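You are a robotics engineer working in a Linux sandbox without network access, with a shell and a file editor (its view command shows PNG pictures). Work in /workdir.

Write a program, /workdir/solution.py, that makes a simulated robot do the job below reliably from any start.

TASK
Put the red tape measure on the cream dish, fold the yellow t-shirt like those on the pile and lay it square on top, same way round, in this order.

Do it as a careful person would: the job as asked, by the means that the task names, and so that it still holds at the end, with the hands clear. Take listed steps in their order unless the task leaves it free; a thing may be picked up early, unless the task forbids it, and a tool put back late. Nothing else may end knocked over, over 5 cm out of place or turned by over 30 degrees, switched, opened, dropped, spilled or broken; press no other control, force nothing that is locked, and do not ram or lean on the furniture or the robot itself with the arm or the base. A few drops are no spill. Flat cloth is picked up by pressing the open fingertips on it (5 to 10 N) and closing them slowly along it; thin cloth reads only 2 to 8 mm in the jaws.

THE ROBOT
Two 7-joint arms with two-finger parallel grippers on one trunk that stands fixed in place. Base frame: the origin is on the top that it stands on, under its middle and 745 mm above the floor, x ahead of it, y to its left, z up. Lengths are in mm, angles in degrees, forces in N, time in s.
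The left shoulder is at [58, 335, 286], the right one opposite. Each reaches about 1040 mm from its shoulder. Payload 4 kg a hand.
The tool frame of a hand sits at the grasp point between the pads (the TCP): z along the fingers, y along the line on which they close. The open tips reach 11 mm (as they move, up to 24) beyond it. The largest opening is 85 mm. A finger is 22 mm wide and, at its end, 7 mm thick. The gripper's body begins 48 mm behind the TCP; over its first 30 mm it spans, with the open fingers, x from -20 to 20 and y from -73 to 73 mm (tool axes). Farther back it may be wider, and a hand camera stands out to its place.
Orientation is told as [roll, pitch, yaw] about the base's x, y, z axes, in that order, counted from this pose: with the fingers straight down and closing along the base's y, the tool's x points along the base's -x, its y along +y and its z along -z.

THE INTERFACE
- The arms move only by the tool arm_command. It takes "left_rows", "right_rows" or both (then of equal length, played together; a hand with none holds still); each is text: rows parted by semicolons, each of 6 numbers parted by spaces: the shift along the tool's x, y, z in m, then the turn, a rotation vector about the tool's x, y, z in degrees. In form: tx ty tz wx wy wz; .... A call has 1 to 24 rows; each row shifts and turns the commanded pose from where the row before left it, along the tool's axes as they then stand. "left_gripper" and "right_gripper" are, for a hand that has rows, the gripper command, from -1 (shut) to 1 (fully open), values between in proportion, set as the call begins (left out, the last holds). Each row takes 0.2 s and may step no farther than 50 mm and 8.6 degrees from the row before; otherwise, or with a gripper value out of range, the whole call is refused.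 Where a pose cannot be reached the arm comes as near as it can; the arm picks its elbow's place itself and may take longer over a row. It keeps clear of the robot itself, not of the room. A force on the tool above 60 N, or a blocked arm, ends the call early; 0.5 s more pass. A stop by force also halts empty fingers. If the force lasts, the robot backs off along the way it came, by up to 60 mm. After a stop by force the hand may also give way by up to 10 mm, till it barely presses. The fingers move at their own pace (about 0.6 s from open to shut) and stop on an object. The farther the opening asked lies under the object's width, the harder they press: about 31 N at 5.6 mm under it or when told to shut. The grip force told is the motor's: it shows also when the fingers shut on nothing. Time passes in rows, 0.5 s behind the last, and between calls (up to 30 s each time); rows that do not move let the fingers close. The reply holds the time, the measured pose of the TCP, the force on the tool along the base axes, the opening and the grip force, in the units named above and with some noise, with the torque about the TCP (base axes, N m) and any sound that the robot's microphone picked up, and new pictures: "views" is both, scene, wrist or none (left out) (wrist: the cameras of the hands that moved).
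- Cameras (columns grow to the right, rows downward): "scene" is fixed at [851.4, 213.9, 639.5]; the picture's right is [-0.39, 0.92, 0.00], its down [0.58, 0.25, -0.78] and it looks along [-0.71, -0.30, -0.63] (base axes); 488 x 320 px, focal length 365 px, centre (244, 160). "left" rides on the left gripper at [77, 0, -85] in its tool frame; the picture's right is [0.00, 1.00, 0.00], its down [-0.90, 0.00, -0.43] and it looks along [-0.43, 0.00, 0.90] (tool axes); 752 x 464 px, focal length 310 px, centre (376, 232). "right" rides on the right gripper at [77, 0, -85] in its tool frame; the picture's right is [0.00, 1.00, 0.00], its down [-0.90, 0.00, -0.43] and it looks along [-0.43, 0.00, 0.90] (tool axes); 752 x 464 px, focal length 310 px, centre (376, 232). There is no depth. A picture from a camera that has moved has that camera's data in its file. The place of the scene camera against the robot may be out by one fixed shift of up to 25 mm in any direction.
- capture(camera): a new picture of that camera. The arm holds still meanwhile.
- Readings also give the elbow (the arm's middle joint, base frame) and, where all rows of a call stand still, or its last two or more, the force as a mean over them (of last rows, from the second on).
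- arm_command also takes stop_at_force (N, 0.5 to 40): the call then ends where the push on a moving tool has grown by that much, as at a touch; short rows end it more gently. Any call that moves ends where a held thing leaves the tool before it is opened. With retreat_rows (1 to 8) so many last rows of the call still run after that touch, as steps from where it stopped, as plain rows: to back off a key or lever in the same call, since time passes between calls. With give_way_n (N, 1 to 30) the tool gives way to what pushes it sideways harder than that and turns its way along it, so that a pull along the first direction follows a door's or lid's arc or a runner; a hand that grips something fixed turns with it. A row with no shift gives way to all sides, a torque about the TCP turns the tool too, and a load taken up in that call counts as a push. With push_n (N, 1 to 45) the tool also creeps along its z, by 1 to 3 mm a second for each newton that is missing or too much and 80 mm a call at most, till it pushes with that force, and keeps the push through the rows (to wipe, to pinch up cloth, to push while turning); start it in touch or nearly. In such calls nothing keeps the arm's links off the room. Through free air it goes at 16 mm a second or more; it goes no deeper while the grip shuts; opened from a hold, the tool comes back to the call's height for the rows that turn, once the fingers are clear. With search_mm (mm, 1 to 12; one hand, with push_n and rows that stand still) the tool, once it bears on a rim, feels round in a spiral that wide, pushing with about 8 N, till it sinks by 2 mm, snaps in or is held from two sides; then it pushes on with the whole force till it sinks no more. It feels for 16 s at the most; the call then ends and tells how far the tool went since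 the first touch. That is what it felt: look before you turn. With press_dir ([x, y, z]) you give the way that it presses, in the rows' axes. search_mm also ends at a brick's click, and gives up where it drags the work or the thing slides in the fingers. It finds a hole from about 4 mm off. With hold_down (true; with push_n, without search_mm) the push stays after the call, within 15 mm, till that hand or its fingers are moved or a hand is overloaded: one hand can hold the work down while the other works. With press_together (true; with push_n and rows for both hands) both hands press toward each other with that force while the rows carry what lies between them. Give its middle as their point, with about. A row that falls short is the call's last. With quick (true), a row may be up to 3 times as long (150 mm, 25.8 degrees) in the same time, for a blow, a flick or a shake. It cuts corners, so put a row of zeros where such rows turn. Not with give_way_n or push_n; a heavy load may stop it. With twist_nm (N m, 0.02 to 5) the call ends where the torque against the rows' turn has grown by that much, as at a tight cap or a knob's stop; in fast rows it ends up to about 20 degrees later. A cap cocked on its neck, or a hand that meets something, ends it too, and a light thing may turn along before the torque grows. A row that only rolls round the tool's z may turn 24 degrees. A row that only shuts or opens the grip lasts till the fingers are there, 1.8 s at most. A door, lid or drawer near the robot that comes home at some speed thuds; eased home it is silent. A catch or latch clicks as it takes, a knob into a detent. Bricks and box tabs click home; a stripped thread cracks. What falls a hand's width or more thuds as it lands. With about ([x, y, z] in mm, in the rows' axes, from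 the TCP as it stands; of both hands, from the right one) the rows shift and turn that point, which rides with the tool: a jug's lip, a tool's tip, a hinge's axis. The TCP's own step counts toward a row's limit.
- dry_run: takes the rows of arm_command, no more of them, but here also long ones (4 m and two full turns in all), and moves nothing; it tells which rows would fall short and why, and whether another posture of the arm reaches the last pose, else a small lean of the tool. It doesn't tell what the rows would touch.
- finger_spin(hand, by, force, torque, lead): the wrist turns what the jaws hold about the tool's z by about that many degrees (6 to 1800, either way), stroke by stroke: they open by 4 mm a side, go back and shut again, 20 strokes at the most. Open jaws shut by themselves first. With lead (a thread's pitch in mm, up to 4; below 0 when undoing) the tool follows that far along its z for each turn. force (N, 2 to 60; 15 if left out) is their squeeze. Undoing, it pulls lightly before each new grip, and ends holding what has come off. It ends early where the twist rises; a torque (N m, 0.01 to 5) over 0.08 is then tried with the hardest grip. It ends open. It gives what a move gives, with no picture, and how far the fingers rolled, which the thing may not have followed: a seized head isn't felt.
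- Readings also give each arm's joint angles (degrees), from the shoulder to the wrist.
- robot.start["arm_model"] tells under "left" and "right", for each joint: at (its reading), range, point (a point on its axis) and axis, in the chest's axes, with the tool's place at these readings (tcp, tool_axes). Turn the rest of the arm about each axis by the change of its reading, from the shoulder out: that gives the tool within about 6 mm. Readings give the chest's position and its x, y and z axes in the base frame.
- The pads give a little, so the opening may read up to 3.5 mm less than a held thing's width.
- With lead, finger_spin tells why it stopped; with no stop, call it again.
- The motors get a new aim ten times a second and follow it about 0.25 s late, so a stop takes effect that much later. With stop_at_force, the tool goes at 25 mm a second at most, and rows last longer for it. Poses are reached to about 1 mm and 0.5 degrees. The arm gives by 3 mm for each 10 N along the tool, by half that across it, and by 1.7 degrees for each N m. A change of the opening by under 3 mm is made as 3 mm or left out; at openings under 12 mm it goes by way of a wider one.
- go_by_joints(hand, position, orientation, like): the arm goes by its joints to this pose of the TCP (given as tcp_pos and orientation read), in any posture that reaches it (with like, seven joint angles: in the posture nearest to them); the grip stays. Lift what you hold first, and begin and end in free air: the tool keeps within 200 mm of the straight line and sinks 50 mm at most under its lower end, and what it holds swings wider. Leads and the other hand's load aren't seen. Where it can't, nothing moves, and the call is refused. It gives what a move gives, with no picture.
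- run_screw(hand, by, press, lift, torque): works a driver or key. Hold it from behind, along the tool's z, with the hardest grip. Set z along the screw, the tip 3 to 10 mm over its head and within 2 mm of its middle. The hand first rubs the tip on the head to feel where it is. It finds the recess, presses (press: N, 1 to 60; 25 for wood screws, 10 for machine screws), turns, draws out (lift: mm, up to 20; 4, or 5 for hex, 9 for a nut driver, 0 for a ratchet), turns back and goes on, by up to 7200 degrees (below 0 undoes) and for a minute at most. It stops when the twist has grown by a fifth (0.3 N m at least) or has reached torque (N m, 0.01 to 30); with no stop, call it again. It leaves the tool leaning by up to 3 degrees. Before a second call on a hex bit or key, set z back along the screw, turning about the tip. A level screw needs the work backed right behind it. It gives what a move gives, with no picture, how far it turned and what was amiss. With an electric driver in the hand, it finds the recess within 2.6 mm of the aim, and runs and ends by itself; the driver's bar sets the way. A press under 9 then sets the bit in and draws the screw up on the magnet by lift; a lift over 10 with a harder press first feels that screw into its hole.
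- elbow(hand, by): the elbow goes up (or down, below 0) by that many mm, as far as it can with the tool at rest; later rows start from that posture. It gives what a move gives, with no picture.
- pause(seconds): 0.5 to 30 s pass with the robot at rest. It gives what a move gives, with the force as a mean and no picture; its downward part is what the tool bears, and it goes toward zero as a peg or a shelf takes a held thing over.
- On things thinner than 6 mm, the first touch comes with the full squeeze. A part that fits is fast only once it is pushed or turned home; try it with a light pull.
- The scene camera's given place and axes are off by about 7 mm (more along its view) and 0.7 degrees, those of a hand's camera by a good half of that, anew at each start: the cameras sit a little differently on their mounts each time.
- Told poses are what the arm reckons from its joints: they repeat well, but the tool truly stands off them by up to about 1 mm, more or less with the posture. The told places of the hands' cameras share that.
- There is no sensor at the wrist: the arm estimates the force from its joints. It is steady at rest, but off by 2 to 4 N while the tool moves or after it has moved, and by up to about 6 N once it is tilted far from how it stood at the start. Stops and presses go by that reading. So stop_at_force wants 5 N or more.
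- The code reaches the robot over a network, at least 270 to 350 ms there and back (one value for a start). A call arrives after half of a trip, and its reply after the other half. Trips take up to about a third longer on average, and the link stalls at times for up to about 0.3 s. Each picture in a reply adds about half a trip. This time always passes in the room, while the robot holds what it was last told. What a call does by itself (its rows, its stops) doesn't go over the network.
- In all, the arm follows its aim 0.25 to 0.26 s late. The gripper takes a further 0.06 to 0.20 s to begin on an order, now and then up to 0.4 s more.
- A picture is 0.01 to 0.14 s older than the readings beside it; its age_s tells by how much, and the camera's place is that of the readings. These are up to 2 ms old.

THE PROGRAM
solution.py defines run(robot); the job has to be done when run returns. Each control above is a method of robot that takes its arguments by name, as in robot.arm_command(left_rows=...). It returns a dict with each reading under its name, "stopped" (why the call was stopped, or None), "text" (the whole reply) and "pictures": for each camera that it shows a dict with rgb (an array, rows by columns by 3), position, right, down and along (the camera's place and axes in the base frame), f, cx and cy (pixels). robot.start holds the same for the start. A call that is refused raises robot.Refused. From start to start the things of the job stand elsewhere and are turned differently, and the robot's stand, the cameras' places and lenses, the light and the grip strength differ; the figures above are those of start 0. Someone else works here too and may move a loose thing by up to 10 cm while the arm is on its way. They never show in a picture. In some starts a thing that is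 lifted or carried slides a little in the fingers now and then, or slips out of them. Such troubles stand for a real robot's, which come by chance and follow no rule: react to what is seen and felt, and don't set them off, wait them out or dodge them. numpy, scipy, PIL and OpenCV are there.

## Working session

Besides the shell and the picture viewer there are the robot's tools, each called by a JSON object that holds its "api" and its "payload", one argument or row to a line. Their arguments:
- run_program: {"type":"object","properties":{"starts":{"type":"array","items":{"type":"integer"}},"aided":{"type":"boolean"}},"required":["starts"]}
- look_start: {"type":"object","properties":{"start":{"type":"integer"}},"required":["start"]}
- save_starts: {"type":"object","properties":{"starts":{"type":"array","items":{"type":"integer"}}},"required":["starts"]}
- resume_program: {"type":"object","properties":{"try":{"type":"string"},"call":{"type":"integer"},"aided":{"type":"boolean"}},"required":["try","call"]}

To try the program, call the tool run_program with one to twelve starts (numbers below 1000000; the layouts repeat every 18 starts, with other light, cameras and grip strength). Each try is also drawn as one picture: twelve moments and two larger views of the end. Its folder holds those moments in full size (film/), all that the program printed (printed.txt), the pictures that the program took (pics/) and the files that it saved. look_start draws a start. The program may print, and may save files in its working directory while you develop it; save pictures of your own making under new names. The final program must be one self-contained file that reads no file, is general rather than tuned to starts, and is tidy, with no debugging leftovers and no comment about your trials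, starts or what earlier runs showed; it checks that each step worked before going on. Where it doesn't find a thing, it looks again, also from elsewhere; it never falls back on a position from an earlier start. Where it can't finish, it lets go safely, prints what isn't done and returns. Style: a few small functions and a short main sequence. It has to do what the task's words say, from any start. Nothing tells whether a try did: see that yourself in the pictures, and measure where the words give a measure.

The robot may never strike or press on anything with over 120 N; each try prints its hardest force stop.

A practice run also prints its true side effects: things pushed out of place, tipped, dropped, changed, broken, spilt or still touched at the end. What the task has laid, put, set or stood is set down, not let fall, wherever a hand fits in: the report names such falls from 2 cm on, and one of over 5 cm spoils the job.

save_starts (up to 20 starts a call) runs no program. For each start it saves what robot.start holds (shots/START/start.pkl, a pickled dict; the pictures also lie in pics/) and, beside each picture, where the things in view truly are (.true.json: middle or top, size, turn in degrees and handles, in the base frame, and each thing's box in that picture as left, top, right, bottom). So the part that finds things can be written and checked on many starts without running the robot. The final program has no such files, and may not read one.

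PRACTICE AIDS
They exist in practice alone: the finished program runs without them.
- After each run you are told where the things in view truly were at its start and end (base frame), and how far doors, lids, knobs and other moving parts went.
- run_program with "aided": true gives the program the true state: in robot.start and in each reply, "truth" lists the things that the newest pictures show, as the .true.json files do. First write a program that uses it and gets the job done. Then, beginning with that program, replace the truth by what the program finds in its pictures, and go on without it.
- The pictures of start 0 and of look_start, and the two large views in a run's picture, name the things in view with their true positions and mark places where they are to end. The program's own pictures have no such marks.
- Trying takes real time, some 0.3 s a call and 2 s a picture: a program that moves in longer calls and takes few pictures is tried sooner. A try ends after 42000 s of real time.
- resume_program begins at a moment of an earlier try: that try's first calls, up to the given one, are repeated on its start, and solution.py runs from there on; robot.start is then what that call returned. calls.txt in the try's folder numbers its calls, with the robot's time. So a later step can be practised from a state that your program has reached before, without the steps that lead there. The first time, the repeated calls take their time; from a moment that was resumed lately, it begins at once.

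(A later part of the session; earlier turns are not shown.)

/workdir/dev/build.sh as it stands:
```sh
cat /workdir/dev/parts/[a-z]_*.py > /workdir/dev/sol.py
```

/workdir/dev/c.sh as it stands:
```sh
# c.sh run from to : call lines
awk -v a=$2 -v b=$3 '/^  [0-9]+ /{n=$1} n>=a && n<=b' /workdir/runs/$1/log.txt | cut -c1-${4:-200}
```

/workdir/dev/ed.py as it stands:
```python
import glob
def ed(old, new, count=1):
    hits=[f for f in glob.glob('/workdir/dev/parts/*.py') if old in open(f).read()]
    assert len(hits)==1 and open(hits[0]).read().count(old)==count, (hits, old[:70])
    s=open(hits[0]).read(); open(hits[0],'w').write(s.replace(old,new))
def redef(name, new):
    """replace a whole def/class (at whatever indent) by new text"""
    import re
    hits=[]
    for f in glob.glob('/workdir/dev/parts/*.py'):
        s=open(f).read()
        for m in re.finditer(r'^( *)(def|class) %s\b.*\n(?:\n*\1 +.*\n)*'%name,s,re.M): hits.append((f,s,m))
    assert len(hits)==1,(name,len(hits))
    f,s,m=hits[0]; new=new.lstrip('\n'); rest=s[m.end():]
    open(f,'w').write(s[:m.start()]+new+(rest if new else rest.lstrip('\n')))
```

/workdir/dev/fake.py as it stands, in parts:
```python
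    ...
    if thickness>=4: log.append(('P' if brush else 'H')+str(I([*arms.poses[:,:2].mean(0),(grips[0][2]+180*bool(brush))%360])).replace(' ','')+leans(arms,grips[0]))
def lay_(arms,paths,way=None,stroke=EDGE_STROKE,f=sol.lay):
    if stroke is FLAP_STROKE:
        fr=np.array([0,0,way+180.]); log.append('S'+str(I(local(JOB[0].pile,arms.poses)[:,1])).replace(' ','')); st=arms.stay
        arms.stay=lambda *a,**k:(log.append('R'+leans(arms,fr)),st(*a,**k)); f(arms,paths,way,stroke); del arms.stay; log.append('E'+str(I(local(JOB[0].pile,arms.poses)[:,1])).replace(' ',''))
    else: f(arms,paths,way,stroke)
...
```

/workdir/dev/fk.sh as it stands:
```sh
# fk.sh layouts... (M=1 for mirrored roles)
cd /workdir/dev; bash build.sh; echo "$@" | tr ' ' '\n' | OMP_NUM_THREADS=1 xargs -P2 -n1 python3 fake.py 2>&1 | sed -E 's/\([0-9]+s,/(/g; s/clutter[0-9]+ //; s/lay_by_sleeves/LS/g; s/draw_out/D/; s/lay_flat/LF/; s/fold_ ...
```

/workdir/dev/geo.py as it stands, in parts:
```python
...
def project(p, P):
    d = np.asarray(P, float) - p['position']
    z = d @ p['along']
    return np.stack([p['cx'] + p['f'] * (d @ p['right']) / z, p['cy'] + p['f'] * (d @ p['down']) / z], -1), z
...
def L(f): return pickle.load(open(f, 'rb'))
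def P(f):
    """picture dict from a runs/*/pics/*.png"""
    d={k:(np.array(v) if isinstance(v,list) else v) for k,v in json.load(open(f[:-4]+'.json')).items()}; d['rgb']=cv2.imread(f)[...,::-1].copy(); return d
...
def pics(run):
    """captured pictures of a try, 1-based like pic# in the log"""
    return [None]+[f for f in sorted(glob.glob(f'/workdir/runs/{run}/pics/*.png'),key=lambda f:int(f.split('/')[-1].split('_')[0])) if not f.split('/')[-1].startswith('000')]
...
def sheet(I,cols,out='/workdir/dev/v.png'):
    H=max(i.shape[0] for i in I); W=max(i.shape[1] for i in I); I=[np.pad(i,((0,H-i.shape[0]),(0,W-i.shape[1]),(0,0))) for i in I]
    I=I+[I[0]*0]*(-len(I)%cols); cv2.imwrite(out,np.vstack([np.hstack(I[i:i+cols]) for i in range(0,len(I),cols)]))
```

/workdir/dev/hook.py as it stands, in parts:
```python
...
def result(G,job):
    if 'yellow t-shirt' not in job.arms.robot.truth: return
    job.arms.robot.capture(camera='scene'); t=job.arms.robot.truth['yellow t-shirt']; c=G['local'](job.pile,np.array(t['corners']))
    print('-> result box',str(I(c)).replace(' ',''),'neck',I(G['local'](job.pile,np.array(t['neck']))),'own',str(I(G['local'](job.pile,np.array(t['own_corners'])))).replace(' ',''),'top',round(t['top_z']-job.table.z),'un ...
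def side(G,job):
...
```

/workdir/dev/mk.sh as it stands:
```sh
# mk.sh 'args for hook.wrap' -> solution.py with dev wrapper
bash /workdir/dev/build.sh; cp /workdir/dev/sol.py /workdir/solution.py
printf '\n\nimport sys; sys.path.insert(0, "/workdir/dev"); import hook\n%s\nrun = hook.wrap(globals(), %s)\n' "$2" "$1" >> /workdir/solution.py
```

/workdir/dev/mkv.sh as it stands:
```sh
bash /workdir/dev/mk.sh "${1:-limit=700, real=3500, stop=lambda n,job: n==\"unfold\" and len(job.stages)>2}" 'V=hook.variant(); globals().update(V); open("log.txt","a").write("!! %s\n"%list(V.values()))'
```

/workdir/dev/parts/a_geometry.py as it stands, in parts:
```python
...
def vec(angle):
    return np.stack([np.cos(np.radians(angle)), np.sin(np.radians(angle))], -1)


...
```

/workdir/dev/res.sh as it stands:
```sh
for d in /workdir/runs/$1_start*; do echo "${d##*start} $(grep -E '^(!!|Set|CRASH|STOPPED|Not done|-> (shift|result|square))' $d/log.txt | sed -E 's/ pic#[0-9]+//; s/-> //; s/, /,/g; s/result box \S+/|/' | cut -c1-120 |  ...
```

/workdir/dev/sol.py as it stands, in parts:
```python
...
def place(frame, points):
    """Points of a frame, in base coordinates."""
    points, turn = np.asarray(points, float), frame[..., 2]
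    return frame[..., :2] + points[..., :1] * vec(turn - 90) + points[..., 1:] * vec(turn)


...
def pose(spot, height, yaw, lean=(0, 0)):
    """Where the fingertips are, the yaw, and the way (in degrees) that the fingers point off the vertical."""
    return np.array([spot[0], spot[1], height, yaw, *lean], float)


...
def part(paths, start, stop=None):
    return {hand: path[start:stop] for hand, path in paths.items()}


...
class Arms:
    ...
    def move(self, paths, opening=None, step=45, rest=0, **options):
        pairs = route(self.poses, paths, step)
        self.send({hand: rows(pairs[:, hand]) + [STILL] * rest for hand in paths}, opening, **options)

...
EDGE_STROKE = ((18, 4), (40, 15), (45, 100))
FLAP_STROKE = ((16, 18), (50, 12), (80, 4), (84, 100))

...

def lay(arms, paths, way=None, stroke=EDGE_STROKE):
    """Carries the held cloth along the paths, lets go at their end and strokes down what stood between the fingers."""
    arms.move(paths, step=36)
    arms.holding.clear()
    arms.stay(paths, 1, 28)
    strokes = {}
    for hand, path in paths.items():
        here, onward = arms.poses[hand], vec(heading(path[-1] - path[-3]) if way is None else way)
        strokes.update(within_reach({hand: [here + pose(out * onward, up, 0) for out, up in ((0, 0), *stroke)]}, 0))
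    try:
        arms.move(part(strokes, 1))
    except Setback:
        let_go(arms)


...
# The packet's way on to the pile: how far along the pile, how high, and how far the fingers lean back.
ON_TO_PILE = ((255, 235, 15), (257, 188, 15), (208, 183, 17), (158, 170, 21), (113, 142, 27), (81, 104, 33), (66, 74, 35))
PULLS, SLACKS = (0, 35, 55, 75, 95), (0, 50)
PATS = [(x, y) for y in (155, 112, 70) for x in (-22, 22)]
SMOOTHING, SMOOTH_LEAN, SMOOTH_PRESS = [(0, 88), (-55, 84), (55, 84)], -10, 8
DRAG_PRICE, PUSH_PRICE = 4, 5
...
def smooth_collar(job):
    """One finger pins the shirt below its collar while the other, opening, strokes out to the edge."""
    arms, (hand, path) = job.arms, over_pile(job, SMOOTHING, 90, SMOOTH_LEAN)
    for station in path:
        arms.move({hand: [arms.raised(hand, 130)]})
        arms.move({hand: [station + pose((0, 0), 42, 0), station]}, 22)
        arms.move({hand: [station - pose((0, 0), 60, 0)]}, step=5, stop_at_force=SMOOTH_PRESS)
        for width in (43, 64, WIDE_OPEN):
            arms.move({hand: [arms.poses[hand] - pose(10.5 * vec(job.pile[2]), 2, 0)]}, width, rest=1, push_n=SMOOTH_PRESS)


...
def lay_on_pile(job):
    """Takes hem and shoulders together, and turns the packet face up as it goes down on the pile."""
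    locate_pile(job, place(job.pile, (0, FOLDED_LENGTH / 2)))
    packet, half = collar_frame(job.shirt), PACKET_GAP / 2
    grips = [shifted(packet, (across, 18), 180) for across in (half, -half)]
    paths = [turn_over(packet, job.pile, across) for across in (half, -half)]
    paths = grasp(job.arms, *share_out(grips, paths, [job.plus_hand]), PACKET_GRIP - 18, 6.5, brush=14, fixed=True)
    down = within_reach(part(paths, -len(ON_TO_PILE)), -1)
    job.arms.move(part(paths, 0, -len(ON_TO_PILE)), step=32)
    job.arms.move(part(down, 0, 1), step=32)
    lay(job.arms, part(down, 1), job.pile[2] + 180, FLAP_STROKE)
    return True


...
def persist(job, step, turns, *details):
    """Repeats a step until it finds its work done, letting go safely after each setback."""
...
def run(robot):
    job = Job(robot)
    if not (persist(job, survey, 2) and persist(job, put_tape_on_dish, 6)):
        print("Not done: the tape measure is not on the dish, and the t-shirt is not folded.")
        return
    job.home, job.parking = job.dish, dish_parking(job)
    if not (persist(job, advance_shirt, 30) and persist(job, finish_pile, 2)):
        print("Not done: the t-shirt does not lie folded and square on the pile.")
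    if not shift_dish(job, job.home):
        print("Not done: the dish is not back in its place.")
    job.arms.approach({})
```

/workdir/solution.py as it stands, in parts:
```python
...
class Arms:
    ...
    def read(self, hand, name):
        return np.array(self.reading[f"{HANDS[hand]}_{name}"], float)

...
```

View /workdir/dev/v.png

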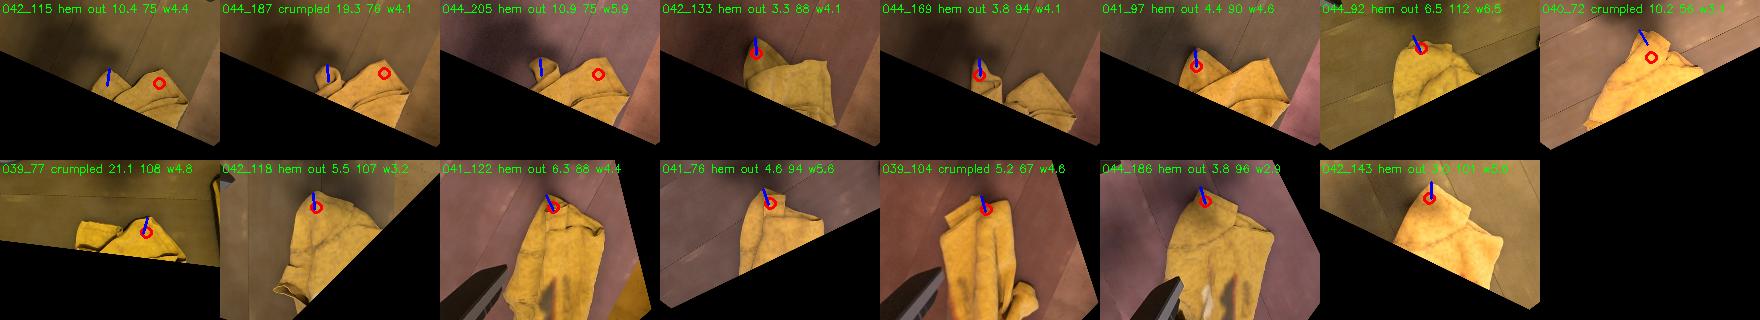

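```bash
cd /workdir/dev
for d in ../runs/044_start{140,90,93,91,101,161,186,172} ../runs/046_start92 ../runs/043_start154 ../runs/042_start{107,125,143,105,99,133,118,136}; do echo "${d##*runs/} $(grep -E '^-> result' $d/log.txt | sed -E 's/-> result box//; s/own.*top/top/; s/under.*//; s/, /,/g' | tr '\n' '|')"; done; cat fin.py
```

```text
044_start140  [[-80,222],[-77,19],[87,17],[85,216]] neck [4,13] top 98 | [[-80,6],[81,5],[85,205],[-79,217]] neck [5,1] top 77 |
044_start90  [[-93,211],[-79,9],[88,17],[77,205]] neck [-2,46] top 113 | [[-100,193],[-79,-11],[91,15],[73,203]] neck [7,-8] top 75 |
044_start93  [[-87,185],[-85,-5],[83,-8],[86,188]] neck [-6,10] top 111 | [[-85,179],[-75,-30],[83,-23],[87,179]] neck [-5,-25] top 72 |
044_start91  [[-68,21],[93,26],[84,213],[-86,215]] neck [-2,23] top 114 |
044_start101  [[-86,204],[-72,8],[90,9],[87,209]] neck [-8,17] top 109 |
044_start161  [[-74,0],[88,10],[82,179],[-79,206]] neck [-12,18] top 103 |
044_start186  [[-68,4],[96,18],[78,209],[-91,201]] neck [0,16] top 112 |
044_start172  [[-72,28],[92,29],[99,197],[-76,215]] neck [-15,34] top 115 |
046_start92  [[-78,210],[-85,23],[84,17],[94,202]] neck [-7,55] top 111 | [[-77,201],[-81,-10],[85,6],[92,189]] neck [-6,-13] top 74 |
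043_start154  [[-71,6],[91,11],[100,197],[-85,199]] neck [-6,8] top 92 | [[-86,210],[-72,6],[92,12],[98,203]] neck [-3,9] top 76 |
042_start107  [[-75,4],[94,17],[90,193],[-86,208]] neck [-8,16] top 102 | [[-76,2],[96,18],[90,191],[-87,206]] neck [-7,17] top 82 |
042_start125  [[-72,7],[88,8],[86,178],[-76,214]] neck [-9,22] top 105 | [[-76,7],[90,4],[86,178],[-76,212]] neck [-9,15] top 82 |
042_start143  [[-80,10],[87,2],[80,193],[-80,204]] neck [-12,4] top 102 | [[-82,7],[89,4],[80,192],[-81,203]] neck [-13,4] top 80 |
042_start105  [[-90,194],[-82,17],[88,24],[76,204]] neck [-11,9] top 105 | [[-84,202],[-83,10],[89,29],[76,205]] neck [-12,17] top 79 |
042_start99  [[-77,215],[-81,23],[97,21],[95,205]] neck [4,17] top 95 | [[-77,216],[-85,27],[98,22],[93,207]] neck [2,22] top 80 |
042_start133  [[-110,175],[-41,1],[103,13],[71,199]] neck [-6,18] top 104 | [[-110,181],[-42,-7],[103,15],[62,203]] neck [0,16] top 86 |
042_start118  [[-86,205],[-81,21],[84,23],[90,207]] neck [-15,18] top 108 | [[-86,207],[-87,23],[86,27],[88,209]] neck [-11,19] top 89 |
042_start136  [[-89,200],[-84,6],[94,5],[95,201]] neck [-5,-1] top 100 | [[-88,201],[-85,6],[96,9],[95,202]] neck [-2,3] top 94 |
# fin.py run which(0 before pat,1 after) cols res [starts]: the piles in their own frame
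import sys; sys.path.insert(0,'/workdir/dev')
from sol import *
from geo import *
I=[]; res=float(sys.argv[4])
for d in sorted(glob.glob(f'/workdir/runs/{sys.argv[1]}_start*')):
    run=d.split('/')[-1]
    if sys.argv[5:] and run[9:] not in sys.argv[5:]: continue
    ns=[int(n) for n in re.findall(r'-> result.*pic#(\d+)',open(d+'/log.txt').read())]
    if not ns: continue
    st=L(sorted(glob.glob(d+'/r*.pkl') or glob.glob(d+'/s*.pkl'))[-1]); t=Table(); vars(t).update(st['table']); f=st['job']['pile']
    for w in sys.argv[2]:
        fn=pics(run)[ns[min(int(w),len(ns)-1)]-1]; v=View(P(fn),int('right' in fn),t)
        Y,X=np.mgrid[-35:260:res,140:-140:-res]; g=place(f,np.dstack([X,Y]))
        im=np.dstack([v.sample(v.rgb[...,c],g,68) for c in (2,1,0)]); im=(255*(im/255)**.85).astype(np.uint8).copy()
        px=lambda q:np.stack([(140-np.array(q)[...,0])/res,(np.array(q)[...,1]+35)/res],-1).astype(np.int32)
        cv2.polylines(im,[px(garment(PACKET_SIDE,PACKET_SIDE))],True,(255,0,255),1); cv2.putText(im,run[9:]+' '+w,(3,14),0,0.5,(0,255,0),1); I.append(im)
sheet(I,int(sys.argv[3]))
```

```bash
cd /workdir/dev && cat t19.py; python3 t19.py 044 2>&1 | tail -15; python3 t19.py 042 2>&1 | tail -15
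```

```text
# final check values: overhang, rock centroid ; packet front edge vs true neck
import sys; sys.path.insert(0,'/workdir/dev')
from sol import *
from geo import *
I=lambda a:str(np.round(np.asarray(a,float)).astype(int).tolist()).replace(' ','')
for d in sorted(sum((glob.glob(f'/workdir/runs/{r}_start*') for r in sys.argv[1:]),[])):
    run=d.split('/')[-1]; txt=open(d+'/log.txt').read()
    m=re.findall(r'-> result.*neck (\[.*?\]).*pic#(\d+)',txt)
    if len(m)<2: continue
    st=L(sorted(glob.glob(d+'/s*.pkl'))[-1]); t=Table(); vars(t).update(st['table']); f=st['job']['pile']
    fn=pics(run)[int(m[1][1])-1]; v=View(P(fn),int('right' in fn),t); out=[]
    for o,ins in v.cloths(PILE_HEIGHT+5):
        if depth_in(o,place(f,(0,108)))>0:
            r=v.at_height(np.argwhere(v.rock(ins))[:,::-1],PILE_HEIGHT+12); out+=['over',I(np.abs(local(shifted(f,(0,108)),o)).max(0)-(90,108)),'rock',I(local(f,np.median(r,0)))]
    st=L(sorted(glob.glob(d+'/s*lay_on_pile.pkl'))[-1]); _,fr,o=st['shirt']; x,y=local(fr,o).T
    front=np.median(y[(np.abs(x)<70)&(y<100)]); back=np.median(y[(np.abs(x)<70)&(y>100)])
    print(run.replace('start',''),m[1][0].replace(' ',''),*out,'| packet',I([front,back]),'neck',I(local(fr,np.array(st['truth']['yellow t-shirt']['neck']))[1]))
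044_140 [5,1] over [4,12] rock [35,146] | packet [7,231] neck 7
044_90 [7,-8] over [13,27] rock [26,142] | packet [8,229] neck 10
044_93 [-5,-25] over [2,33] rock [34,117] | packet [8,230] neck 7
042_105 [-12,17] over [1,2] rock [25,153] | packet [1,234] neck 3
042_107 [-7,17] over [3,2] rock [35,162] | packet [9,227] neck 12
042_115 [-4,52] over [7,13] rock [48,160] | packet [5,231] neck 4
042_118 [-11,19] over [5,5] rock [37,170] | packet [5,231] neck 5
042_125 [-9,15] over [4,2] rock [44,154] | packet [7,229] neck 12
042_133 [0,16] over [20,9] rock [28,159] | packet [5,231] neck 7
042_136 [-2,3] over [7,5] rock [47,157] | packet [6,231] neck 7
042_143 [-13,4] over [5,10] rock [35,155] | packet [7,229] neck 10
042_151 [-9,56] over [7,2] rock [42,146] | packet [0,232] neck -3
042_154 [-6,64] over [12,10] rock [38,174] | packet [7,230] neck 8
042_168 [-7,49] over [11,5] rock [19,182] | packet [29,226] neck 29
042_99 [2,22] over [5,3] rock [41,165] | packet [11,228] neck 9
```

```bash
cd /workdir/dev && python3 - <<'EOF'
from ed import *
ed("FLAP_STROKE = ((16, 18), (50, 12), (80, 4), (84, 100))","FLAP_STROKE = ((10, 20), (50, 26), (80, 26), (84, 100))\nFLAP_OPENING = 48")
ed("def lay(arms, paths, way=None, stroke=EDGE_STROKE):","def lay(arms, paths, way=None, stroke=EDGE_STROKE, opening=None):")
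ed("        arms.move(part(strokes, 1))\n","        arms.move(part(strokes, 1), opening)\n")
ed("job.pile[2] + 180, FLAP_STROKE)","job.pile[2] + 180, FLAP_STROKE, FLAP_OPENING)")
ed("(158, 170, 21), (113, 142, 27), (81, 104, 33), (66, 74, 35))","(160, 170, 21), (118, 142, 27), (88, 104, 33), (74, 74, 35))")
ed("[(0, 88), (-55, 84), (55, 84)], -10, 8","[(0, 98), (-55, 92), (55, 92)], -12, 8")
ed("pose(10.5 * vec(job.pile[2]), 2, 0)","pose(10 * vec(job.pile[2]), 2, 0)")
ed("persist(job, finish_pile, 2)","persist(job, finish_pile, 1)")
EOF
python3 - <<'EOF'
q=["{}","dict(FLAP_STROKE=((10,20),(50,16),(80,8),(84,100)))"]*6
open('/workdir/dev/queue.txt','w').write('\n'.join(q)+'\n')
EOF
bash build.sh; timeout 560 bash fk.sh 7 10 17 3 2>&1 | tail -20
```

```text
                                                                         ~^^^^^^^^^^^^^^^^^^^^^^^
                                           ~^^^^^^^^
       ~~~~~~~~~~~~~^^^^^
    arms.stay=lambda *a,**k:(log.append('R'+leans(arms,fr)),st(*a,**k)); f(arms,paths,way,stroke); del arms.stay; log.append('E'+str(I(local(JOB[0].pile,arms.poses)[:,1])).replace(' ',''))
    if advance_shirt(job): sol.smooth_collar(job); sol.pat_down(job); break
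    lay(job.arms,part(down,1),job.pile[2] + 180,FLAP_STROKE,FLAP_OPENING)
    r=job.arms.robot; r.lean=0; t=r.t; out=f(job,*a)
    return LP(job)
    ~~~^^^^^^^^^^^^^^^^^^^^^^^^^^^^^^^^^^^^^^^^^^^^^^^^^^^^^^^^^^^^^^^^^^^^^^^
  File "/workdir/dev/fake.py",line 44,in lay_
  File "/workdir/dev/fake.py",line 56,in g
  File "/workdir/dev/fake.py",line 72,in <module>
  File "/workdir/dev/sol.py",line 1403,in LP
  File "/workdir/dev/sol.py",line 1446,in advance_shirt
Traceback (most recent call last):
TypeError: 'int' object is not callable
```

```bash
cd /workdir/dev && sed -n 40,45p fake.py | cut -c1-200; sed -i 's/def lay_(arms,paths,way=None,stroke=EDGE_STROKE,/def lay_(arms,paths,way=None,stroke=EDGE_STROKE,opening=None,/; s/f(arms,paths,way,stroke)/f(arms,paths,way,stroke,opening)/g' fake.py;  timeout 560 bash fk.sh 7 10 17 3 2>&1 | tail -20
```

```text
    if thickness>=4: log.append(('P' if brush else 'H')+str(I([*arms.poses[:,:2].mean(0),(grips[0][2]+180*bool(brush))%360])).replace(' ','')+leans(arms,grips[0]))
def lay_(arms,paths,way=None,stroke=EDGE_STROKE,f=sol.lay):
    if stroke is FLAP_STROKE:
        fr=np.array([0,0,way+180.]); log.append('S'+str(I(local(JOB[0].pile,arms.poses)[:,1])).replace(' ','')); st=arms.stay
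        arms.stay=lambda *a,**k:(log.append('R'+leans(arms,fr)),st(*a,**k)); f(arms,paths,way,stroke); del arms.stay; log.append('E'+str(I(local(JOB[0].pile,arms.poses)[:,1])).replace(' ',''))
    else: f(arms,paths,way,stroke)
3 cpu=16 park[352,135]>[300,450] tail[411,-175,109]:0 D(L9) hem_out[83,187,329]:0 LS(L15) flat[537,-143,138]:4 LF(L30) FS(L7) FS(L14) H[235,124,138][-20,-9]o[0,-10]i FH(L28) P[405,-26,138][9,-16]o[-6,-17]i S[255,255] R[2,35]o[-15,33]i E[-10,-10] LP(L37) SMl[0,-12][0,-12][0,-12][0,-12][0,-12][0,-12] smooth_collar(L28)
7 cpu=22 park[40,175]>[40,175] tail[304,-426,114]:0 D(L6) hem_out[-114,55,349]:18 LS(L27) flat[319,-259,102]:29 LF(L30) FS(L22) MR(L17) FS(L17) MR(L14) H[166,75,104][-14,-11]o[-7,-10]i FH(L22) P[238,-203,104][33,-17]o[21,-14]i S[255,255] R[2,15]o[-17,-1]i E[-10,20] LP(L53) SMl[0,-12][0,-12][3,-13][1,-12][0,-12][11,-13] smooth_collar(L47)
10 cpu=21 park[41,201]>[41,201] tail[324,-186,90]:0 D(L13) hem_out[-22,-290,0]:2 LS(L15) flat[351,-235,106]:11 LF(L30) FS(L22) MR(L15) FS(L13) MR(L9) H[168,106,114][-16,-9]o[-8,-10]i FH(L19) P[299,-188,114][23,-17]o[10,-16]i S[255,255] R[21,34]o[0,9]i E[-10,-10] LP(L40) SMl[0,-12][0,-12][0,-12][0,-12][0,-12][0,-16] smooth_collar(L34)
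17 cpu=20 park[499,-159]>[630,-300] tail[411,175,251]:0 D(L9) hem_out[147,227,320]:0 LS(L12) flat[224,-130,45]:1 LF(L6) FS(L5) FS(L9) H[509,155,45][4,-10]i[-5,-8]o FH(L11) P[305,-48,45][-3,-16]i[13,-16]o S[190,250] R[-24,28]i[0,35]o E[-10,-10] LP(L53) SMr[12,-11][3,-12][22,-10][10,-11][4,-12][18,-8] smooth_collar(L36)
```

```bash
cd /workdir/dev && cp -r parts parts_047 && bash mkv.sh 'limit=1100, real=10000' && cat queue.txt | wc -l
```

```text
12
```

{"api": "run_program", "payload": {
  "starts": [108,109,110,111,112,113,223,116,117,119,102,103],
  "aided": true
}}

```text
start 108: the simulator could not run this start; take another

start 109: the simulator could not run this start; take another

start 110: the simulator could not run this start; take another

start 111: the simulator could not run this start; take another

start 112: the simulator could not run this start; take another

start 113: the simulator could not run this start; take another

start 223: the simulator could not run this start; take another

start 116: the simulator could not run this start; take another

start 117: the simulator could not run this start; take another

start 119: the simulator could not run this start; take another

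start 102: the simulator could not run this start; take another

start 103: the simulator could not run this start; take another
```

```bash
cd /workdir; ls -d runs/04[6-9]*; for d in runs/047*; do echo $d $(ls $d | wc -l) $(tail -n1 $d/log.txt 2>/dev/null | cut -c1-100); done; df -h /workdir /tmp | cat; du -sh runs; free -m; cat dev/queue.txt | wc -l; python3 -c "import ast;ast.parse(open('solution.py').read())"; ps aux --sort=-%mem | head -8 | cut -c1-160
```

```text
runs/046_start92
runs/047_start102
runs/047_start103
runs/047_start108
runs/047_start109
runs/047_start110
runs/047_start111
runs/047_start112
runs/047_start113
runs/047_start116
runs/047_start117
runs/047_start119
runs/047_start223
runs/047_start102 22 191 t=459 l:[371,45,243][0,-9,-135] F[-3,-3,0] w7.7 q[51,20,20,-70] r:[279,-51,249][-1,6,-135] F[
runs/047_start103 24 200 t=490 l:[500,132,32][0,-5,-123] F[-2,1,1] w28.3 q[21,44,1,-71] r:[421,11,33][0,4,-123] F[0,1,
runs/047_start108 27 215 t=505 l:[685,298,106][-12,0,-134] F[0,0,3] w21.7 q[14,62,24,-45]
runs/047_start109 28 215 t=498 l:[454,-40,24][-16,-11,-136] F[1,-1,10] z23.5 w7.6 q[38,61,1,-77] r:[357,-126,24][-18,4
runs/047_start110 24 205 t=484 l:[403,132,244][-1,-8,-130] F[-2,0,-2] w8.4 q[36,18,16,-66] r:[316,28,244][-1,6,-129] F
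runs/047_start111 24 191 t=451 l:[559,403,90][35,-2,-128] F[2,-2,2] w9.2 q[-41,40,-20,24] r:[478,297,90][31,14,-124] F
runs/047_start112 28 229 t=524 l:[421,6,25][-10,-13,-138] F[3,-2,12] z25.0 w24.4 q[38,52,4,-66] r:[318,-76,25][-11,2,-
runs/047_start113 24 189 t=444 l:[459,85,40][-1,-5,-128] F[0,-1,0] w2.2 q[39,43,16,-60] r:[367,-29,40][0,5,-129] F[0,-
runs/047_start116 24 200 t=464 l:[779,249,254][16,1,-133] F[-2,-2,1] w8.1 q[6,54,13,-45] r:[687,149,250][16,21,-129] F
runs/047_start117 24 213 t=480 l:[350,-82,40][0,-13,-152] F[0,1,5] w2.0 q[46,47,-1,-64] r:[222,-151,39][1,-6,-151] F[-
runs/047_start119 28 217 t=532 l:[470,-23,18][-4,-11,-136] F[-1,-1,2] w84.8 q[34,54,-1,-71] r:[374,-115,19][-4,4,-136]
runs/047_start223 23 222 t=517 l:[230,61,27][0,-1,106] F[3,-3,1] w27.5 q[60,33,3,20] r:[302,-178,28][0,-8,-74] F[-1,1,
Filesystem      Size  Used Avail Use% Mounted on
/dev/vda        252G  6.5G   75G   8% /
/dev/vda        252G  6.5G   75G   8% /
5.0G	runs
               total        used        free      shared  buff/cache   available
Mem:            3984         330        3692          13         171        3653
Swap:              0           0           0
0
USER       PID %CPU %MEM    VSZ   RSS TTY      STAT START   TIME COMMAND
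root         1  0.3  0.3  67504 14584 ?        S<Ll 02:26   4:35 /process_api --firecracker-init --addr 0.0.0.0:2024 --max-ws-buffer-size 32768 --block-local-co
agent      448  0.0  0.1   6184  5136 ?        Ss   02:26   0:00 bash /dev/fd/3
agent    15831  0.0  0.1   7112  4236 ?        R    23:05   0:00 ps aux --sort=-%mem
agent    15833  0.0  0.0   7696  3400 ?        S    23:05   0:00 cut -c1-160
agent    15747  0.0  0.0   6184  3392 ?        S    23:05   0:00 bash /dev/fd/3
agent    15832  0.0  0.0   7696  3176 ?        S    23:05   0:00 head -8
```

```bash
cd /workdir; ls -l --time-style=full-iso runs/047*/log.txt | awk '{print $7,$9}'; cd dev; bash res.sh 047; dmesg 2>/dev/null | tail -3
```

```text
23:03:52.627280559 runs/047_start102/log.txt
23:03:46.739280311 runs/047_start103/log.txt
23:03:28.433565529 runs/047_start108/log.txt
23:03:34.861154307 runs/047_start109/log.txt
23:03:18.284498990 runs/047_start110/log.txt
23:03:21.041803892 runs/047_start111/log.txt
23:03:50.371280464 runs/047_start112/log.txt
23:02:48.580319754 runs/047_start113/log.txt
23:03:54.411280634 runs/047_start116/log.txt
23:03:01.087278385 runs/047_start117/log.txt
23:03:48.052383462 runs/047_start119/log.txt
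23:04:06.517048469 runs/047_start223/log.txt
102 !! [((10,20),(50,16),(80,8),(84,100))] shift [-2,-19] 
103 !! [((10,20),(50,16),(80,8),(84,100))] shift [-6,-20] 
108 !! [] shift [8,-24] | neck [-7,72] own [[22,42],[-28,40],[47,97],[-58,107]] top 120 under [1,-2] 
109 !! [] shift [7,-19] 
110 !! [((10,20),(50,16),(80,8),(84,100))] shift [2,-19] 
111 !! [((10,20),(50,16),(80,8),(84,100))] shift [-1,-16] 
112 !! [((10,20),(50,16),(80,8),(84,100))] shift [-4,-15] 
113 !! [] shift [-3,-20] 
116 !! [] shift [-4,-25] 
117 !! [] shift [-3,-19] 
119 !! [((10,20),(50,16),(80,8),(84,100))] shift [8,-18] 
223 !! [] 
```

```bash
cd /workdir/dev; python3 fin.py 047 0 1 0.8 108; cp v.png v1.png; python3 - <<'EOF'
import sys; sys.path.insert(0,'/workdir/dev')
from sol import *
from geo import *
F=pics('047_start108'); print(F[-3:]); st=L(sorted(glob.glob('/workdir/runs/047_start108/s*.pkl'))[-1]); p=P(F[-1]); uv,_=project(p,[*place(st['job']['pile'],(0,108)),70]); u,v=uv.astype(int)
im=cv2.resize(np.pad(p['rgb'],((80,80),(80,80),(0,0)))[v+20:v+140,u:u+160,::-1],None,fx=3,fy=3,interpolation=cv2.INTER_CUBIC)
sheet([cv2.imread('/workdir/dev/v1.png'),im],2)
EOF
bash c.sh 047_start108 200 216 170
```

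```text
['/workdir/runs/047_start108/pics/238_right.png', '/workdir/runs/047_start108/pics/253_left.png', '/workdir/runs/047_start108/pics/254_scene.png']
  200 t=470  l:[517,-10,15][-4,-8,-130] F[-1,0,4] z14.7 w85.0 q[42,57,18,-66] r:[430,-108,12][-5,8,-131] F[0,-1,3] z11.8 w85.0 q[19,41,-8,30] push_n 
  201 t=471  l:[509,-2,19][-6,-8,-130] F[1,0,9] z19.2 w54.9 q[42,56,18,-65] r:[424,-99,19][-6,9,-131] F[2,-3,19] z19.1 w56.3 q[19,40,-10,30] push_n 
  202 t=473  l:[500,6,22][-10,-8,-130] F[0,-1,12] z22.3 w27.6 q[42,58,19,-67] r:[414,-91,23][-12,8,-132] F[0,0,14] z23.0 w26.2 q[12,42,-16,33] push_n 
  203 t=475  l:[493,11,23][-16,-8,-130] F[-3,1,13] z23.4 w10.5 q[42,61,19,-69] r:[408,-88,25][-17,8,-132] F[0,0,11] z25.1 w7.7 q[6,44,-21,36] push_n 
  204 t=479  l:[404,89,244][1,-8,-131] F[-1,0,1] w9.1 q[46,19,22,-68] r:[316,-11,245][0,7,-131] F[0,1,-1] w6.6 q[44,13,-9,-5] 
  205 t=483  l:[830,243,248][24,4,-133] F[-2,0,2] w9.1 q[6,57,19,-41] r:[738,141,248][17,27,-130] F[2,0,2] w6.6 q[39,59,-1,4] 
  206 t=486  l:[698,375,87][35,1,-134] F[0,-1,3] w9.1 q[-18,48,0,14] r:[606,274,88][30,24,-128] F[2,0,2] w6.6 q[63,74,13,-24] 
  207 t=488  l:[699,375,87][35,1,-134] F[1,0,1] w28.3 q[-18,48,0,14] r:[606,274,87][30,24,-128] F[2,1,2] w27.6 q[63,74,13,-24] 
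  208 t=490  l:[638,433,187][35,1,-134] F[0,0,1] w48.3 q[-24,36,4,11] r:[543,329,186][30,30,-126] F[1,0,2] w47.6 q[70,66,14,-28] 
  209 t=494  l:[688,366,264][0,0,-150] F[-1,0,1] w85.0 q[2,49,18,-21] r:[482,80,250][0,0,-155] F[0,0,0] w85.0 q[42,41,-4,-21] 
  210 t=498  l:[683,295,397][0,10,180] F[-1,1,0] w85.0 q[7,40,14,0] r:[406,-426,358][0,0,165] F[0,1,-1] w85.0 q[0,6,18,3] 
  211 pic#57 left
  212 pic#58 scene
-> result box [[-94,216],[-88,34],[84,37],[77,223]] neck [-7, 72] own [[22,42],[-28,40],[47,97],[-58,107]] top 120 under [1, -2] pic#58
== finish_pile call 212 t=498 real=2381
  213 t=503  l:[681,302,176][0,0,-134] F[0,0,1] w85.0 q[12,49,22,-39] r:[408,-425,356][0,0,165] F[-1,1,0] w85.0 q[0,7,18,2] 
  214 t=504  l:[681,302,147][0,0,-134] F[0,-1,1] w85.0 q[12,51,22,-39] 
  215 t=505  l:[685,298,106][-12,0,-134] F[0,0,3] w21.7 q[14,62,24,-45] 
```

View /workdir/dev/v.png

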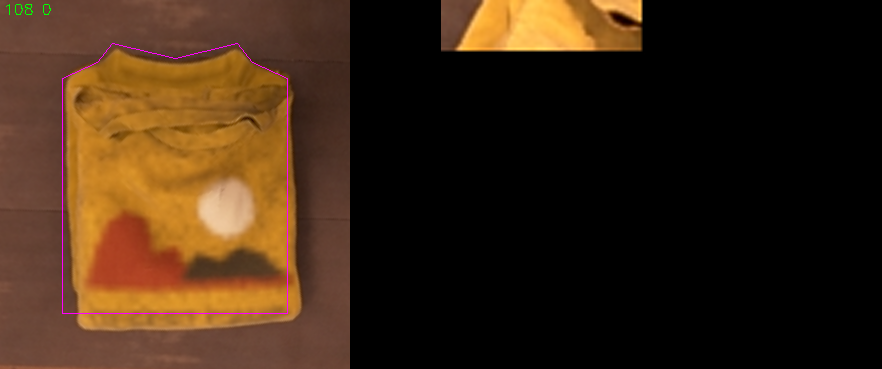

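```bash
cd /workdir/dev && python3 - <<'EOF'
from ed import *
ed("[station + pose((0, 0), 42, 0), station]","[station + pose(22 * vec(job.pile[2]), 42, 0), station]")
q=["{}","dict(FLAP_STROKE=((10,20),(50,16),(80,8),(84,100)))"]*6
open('/workdir/dev/queue.txt','w').write('\n'.join(q)+'\n')
EOF
rm -rf parts_047; cp -r parts parts_048 && bash mkv.sh 'limit=1100, real=10000'
```

```text
(no output)
```

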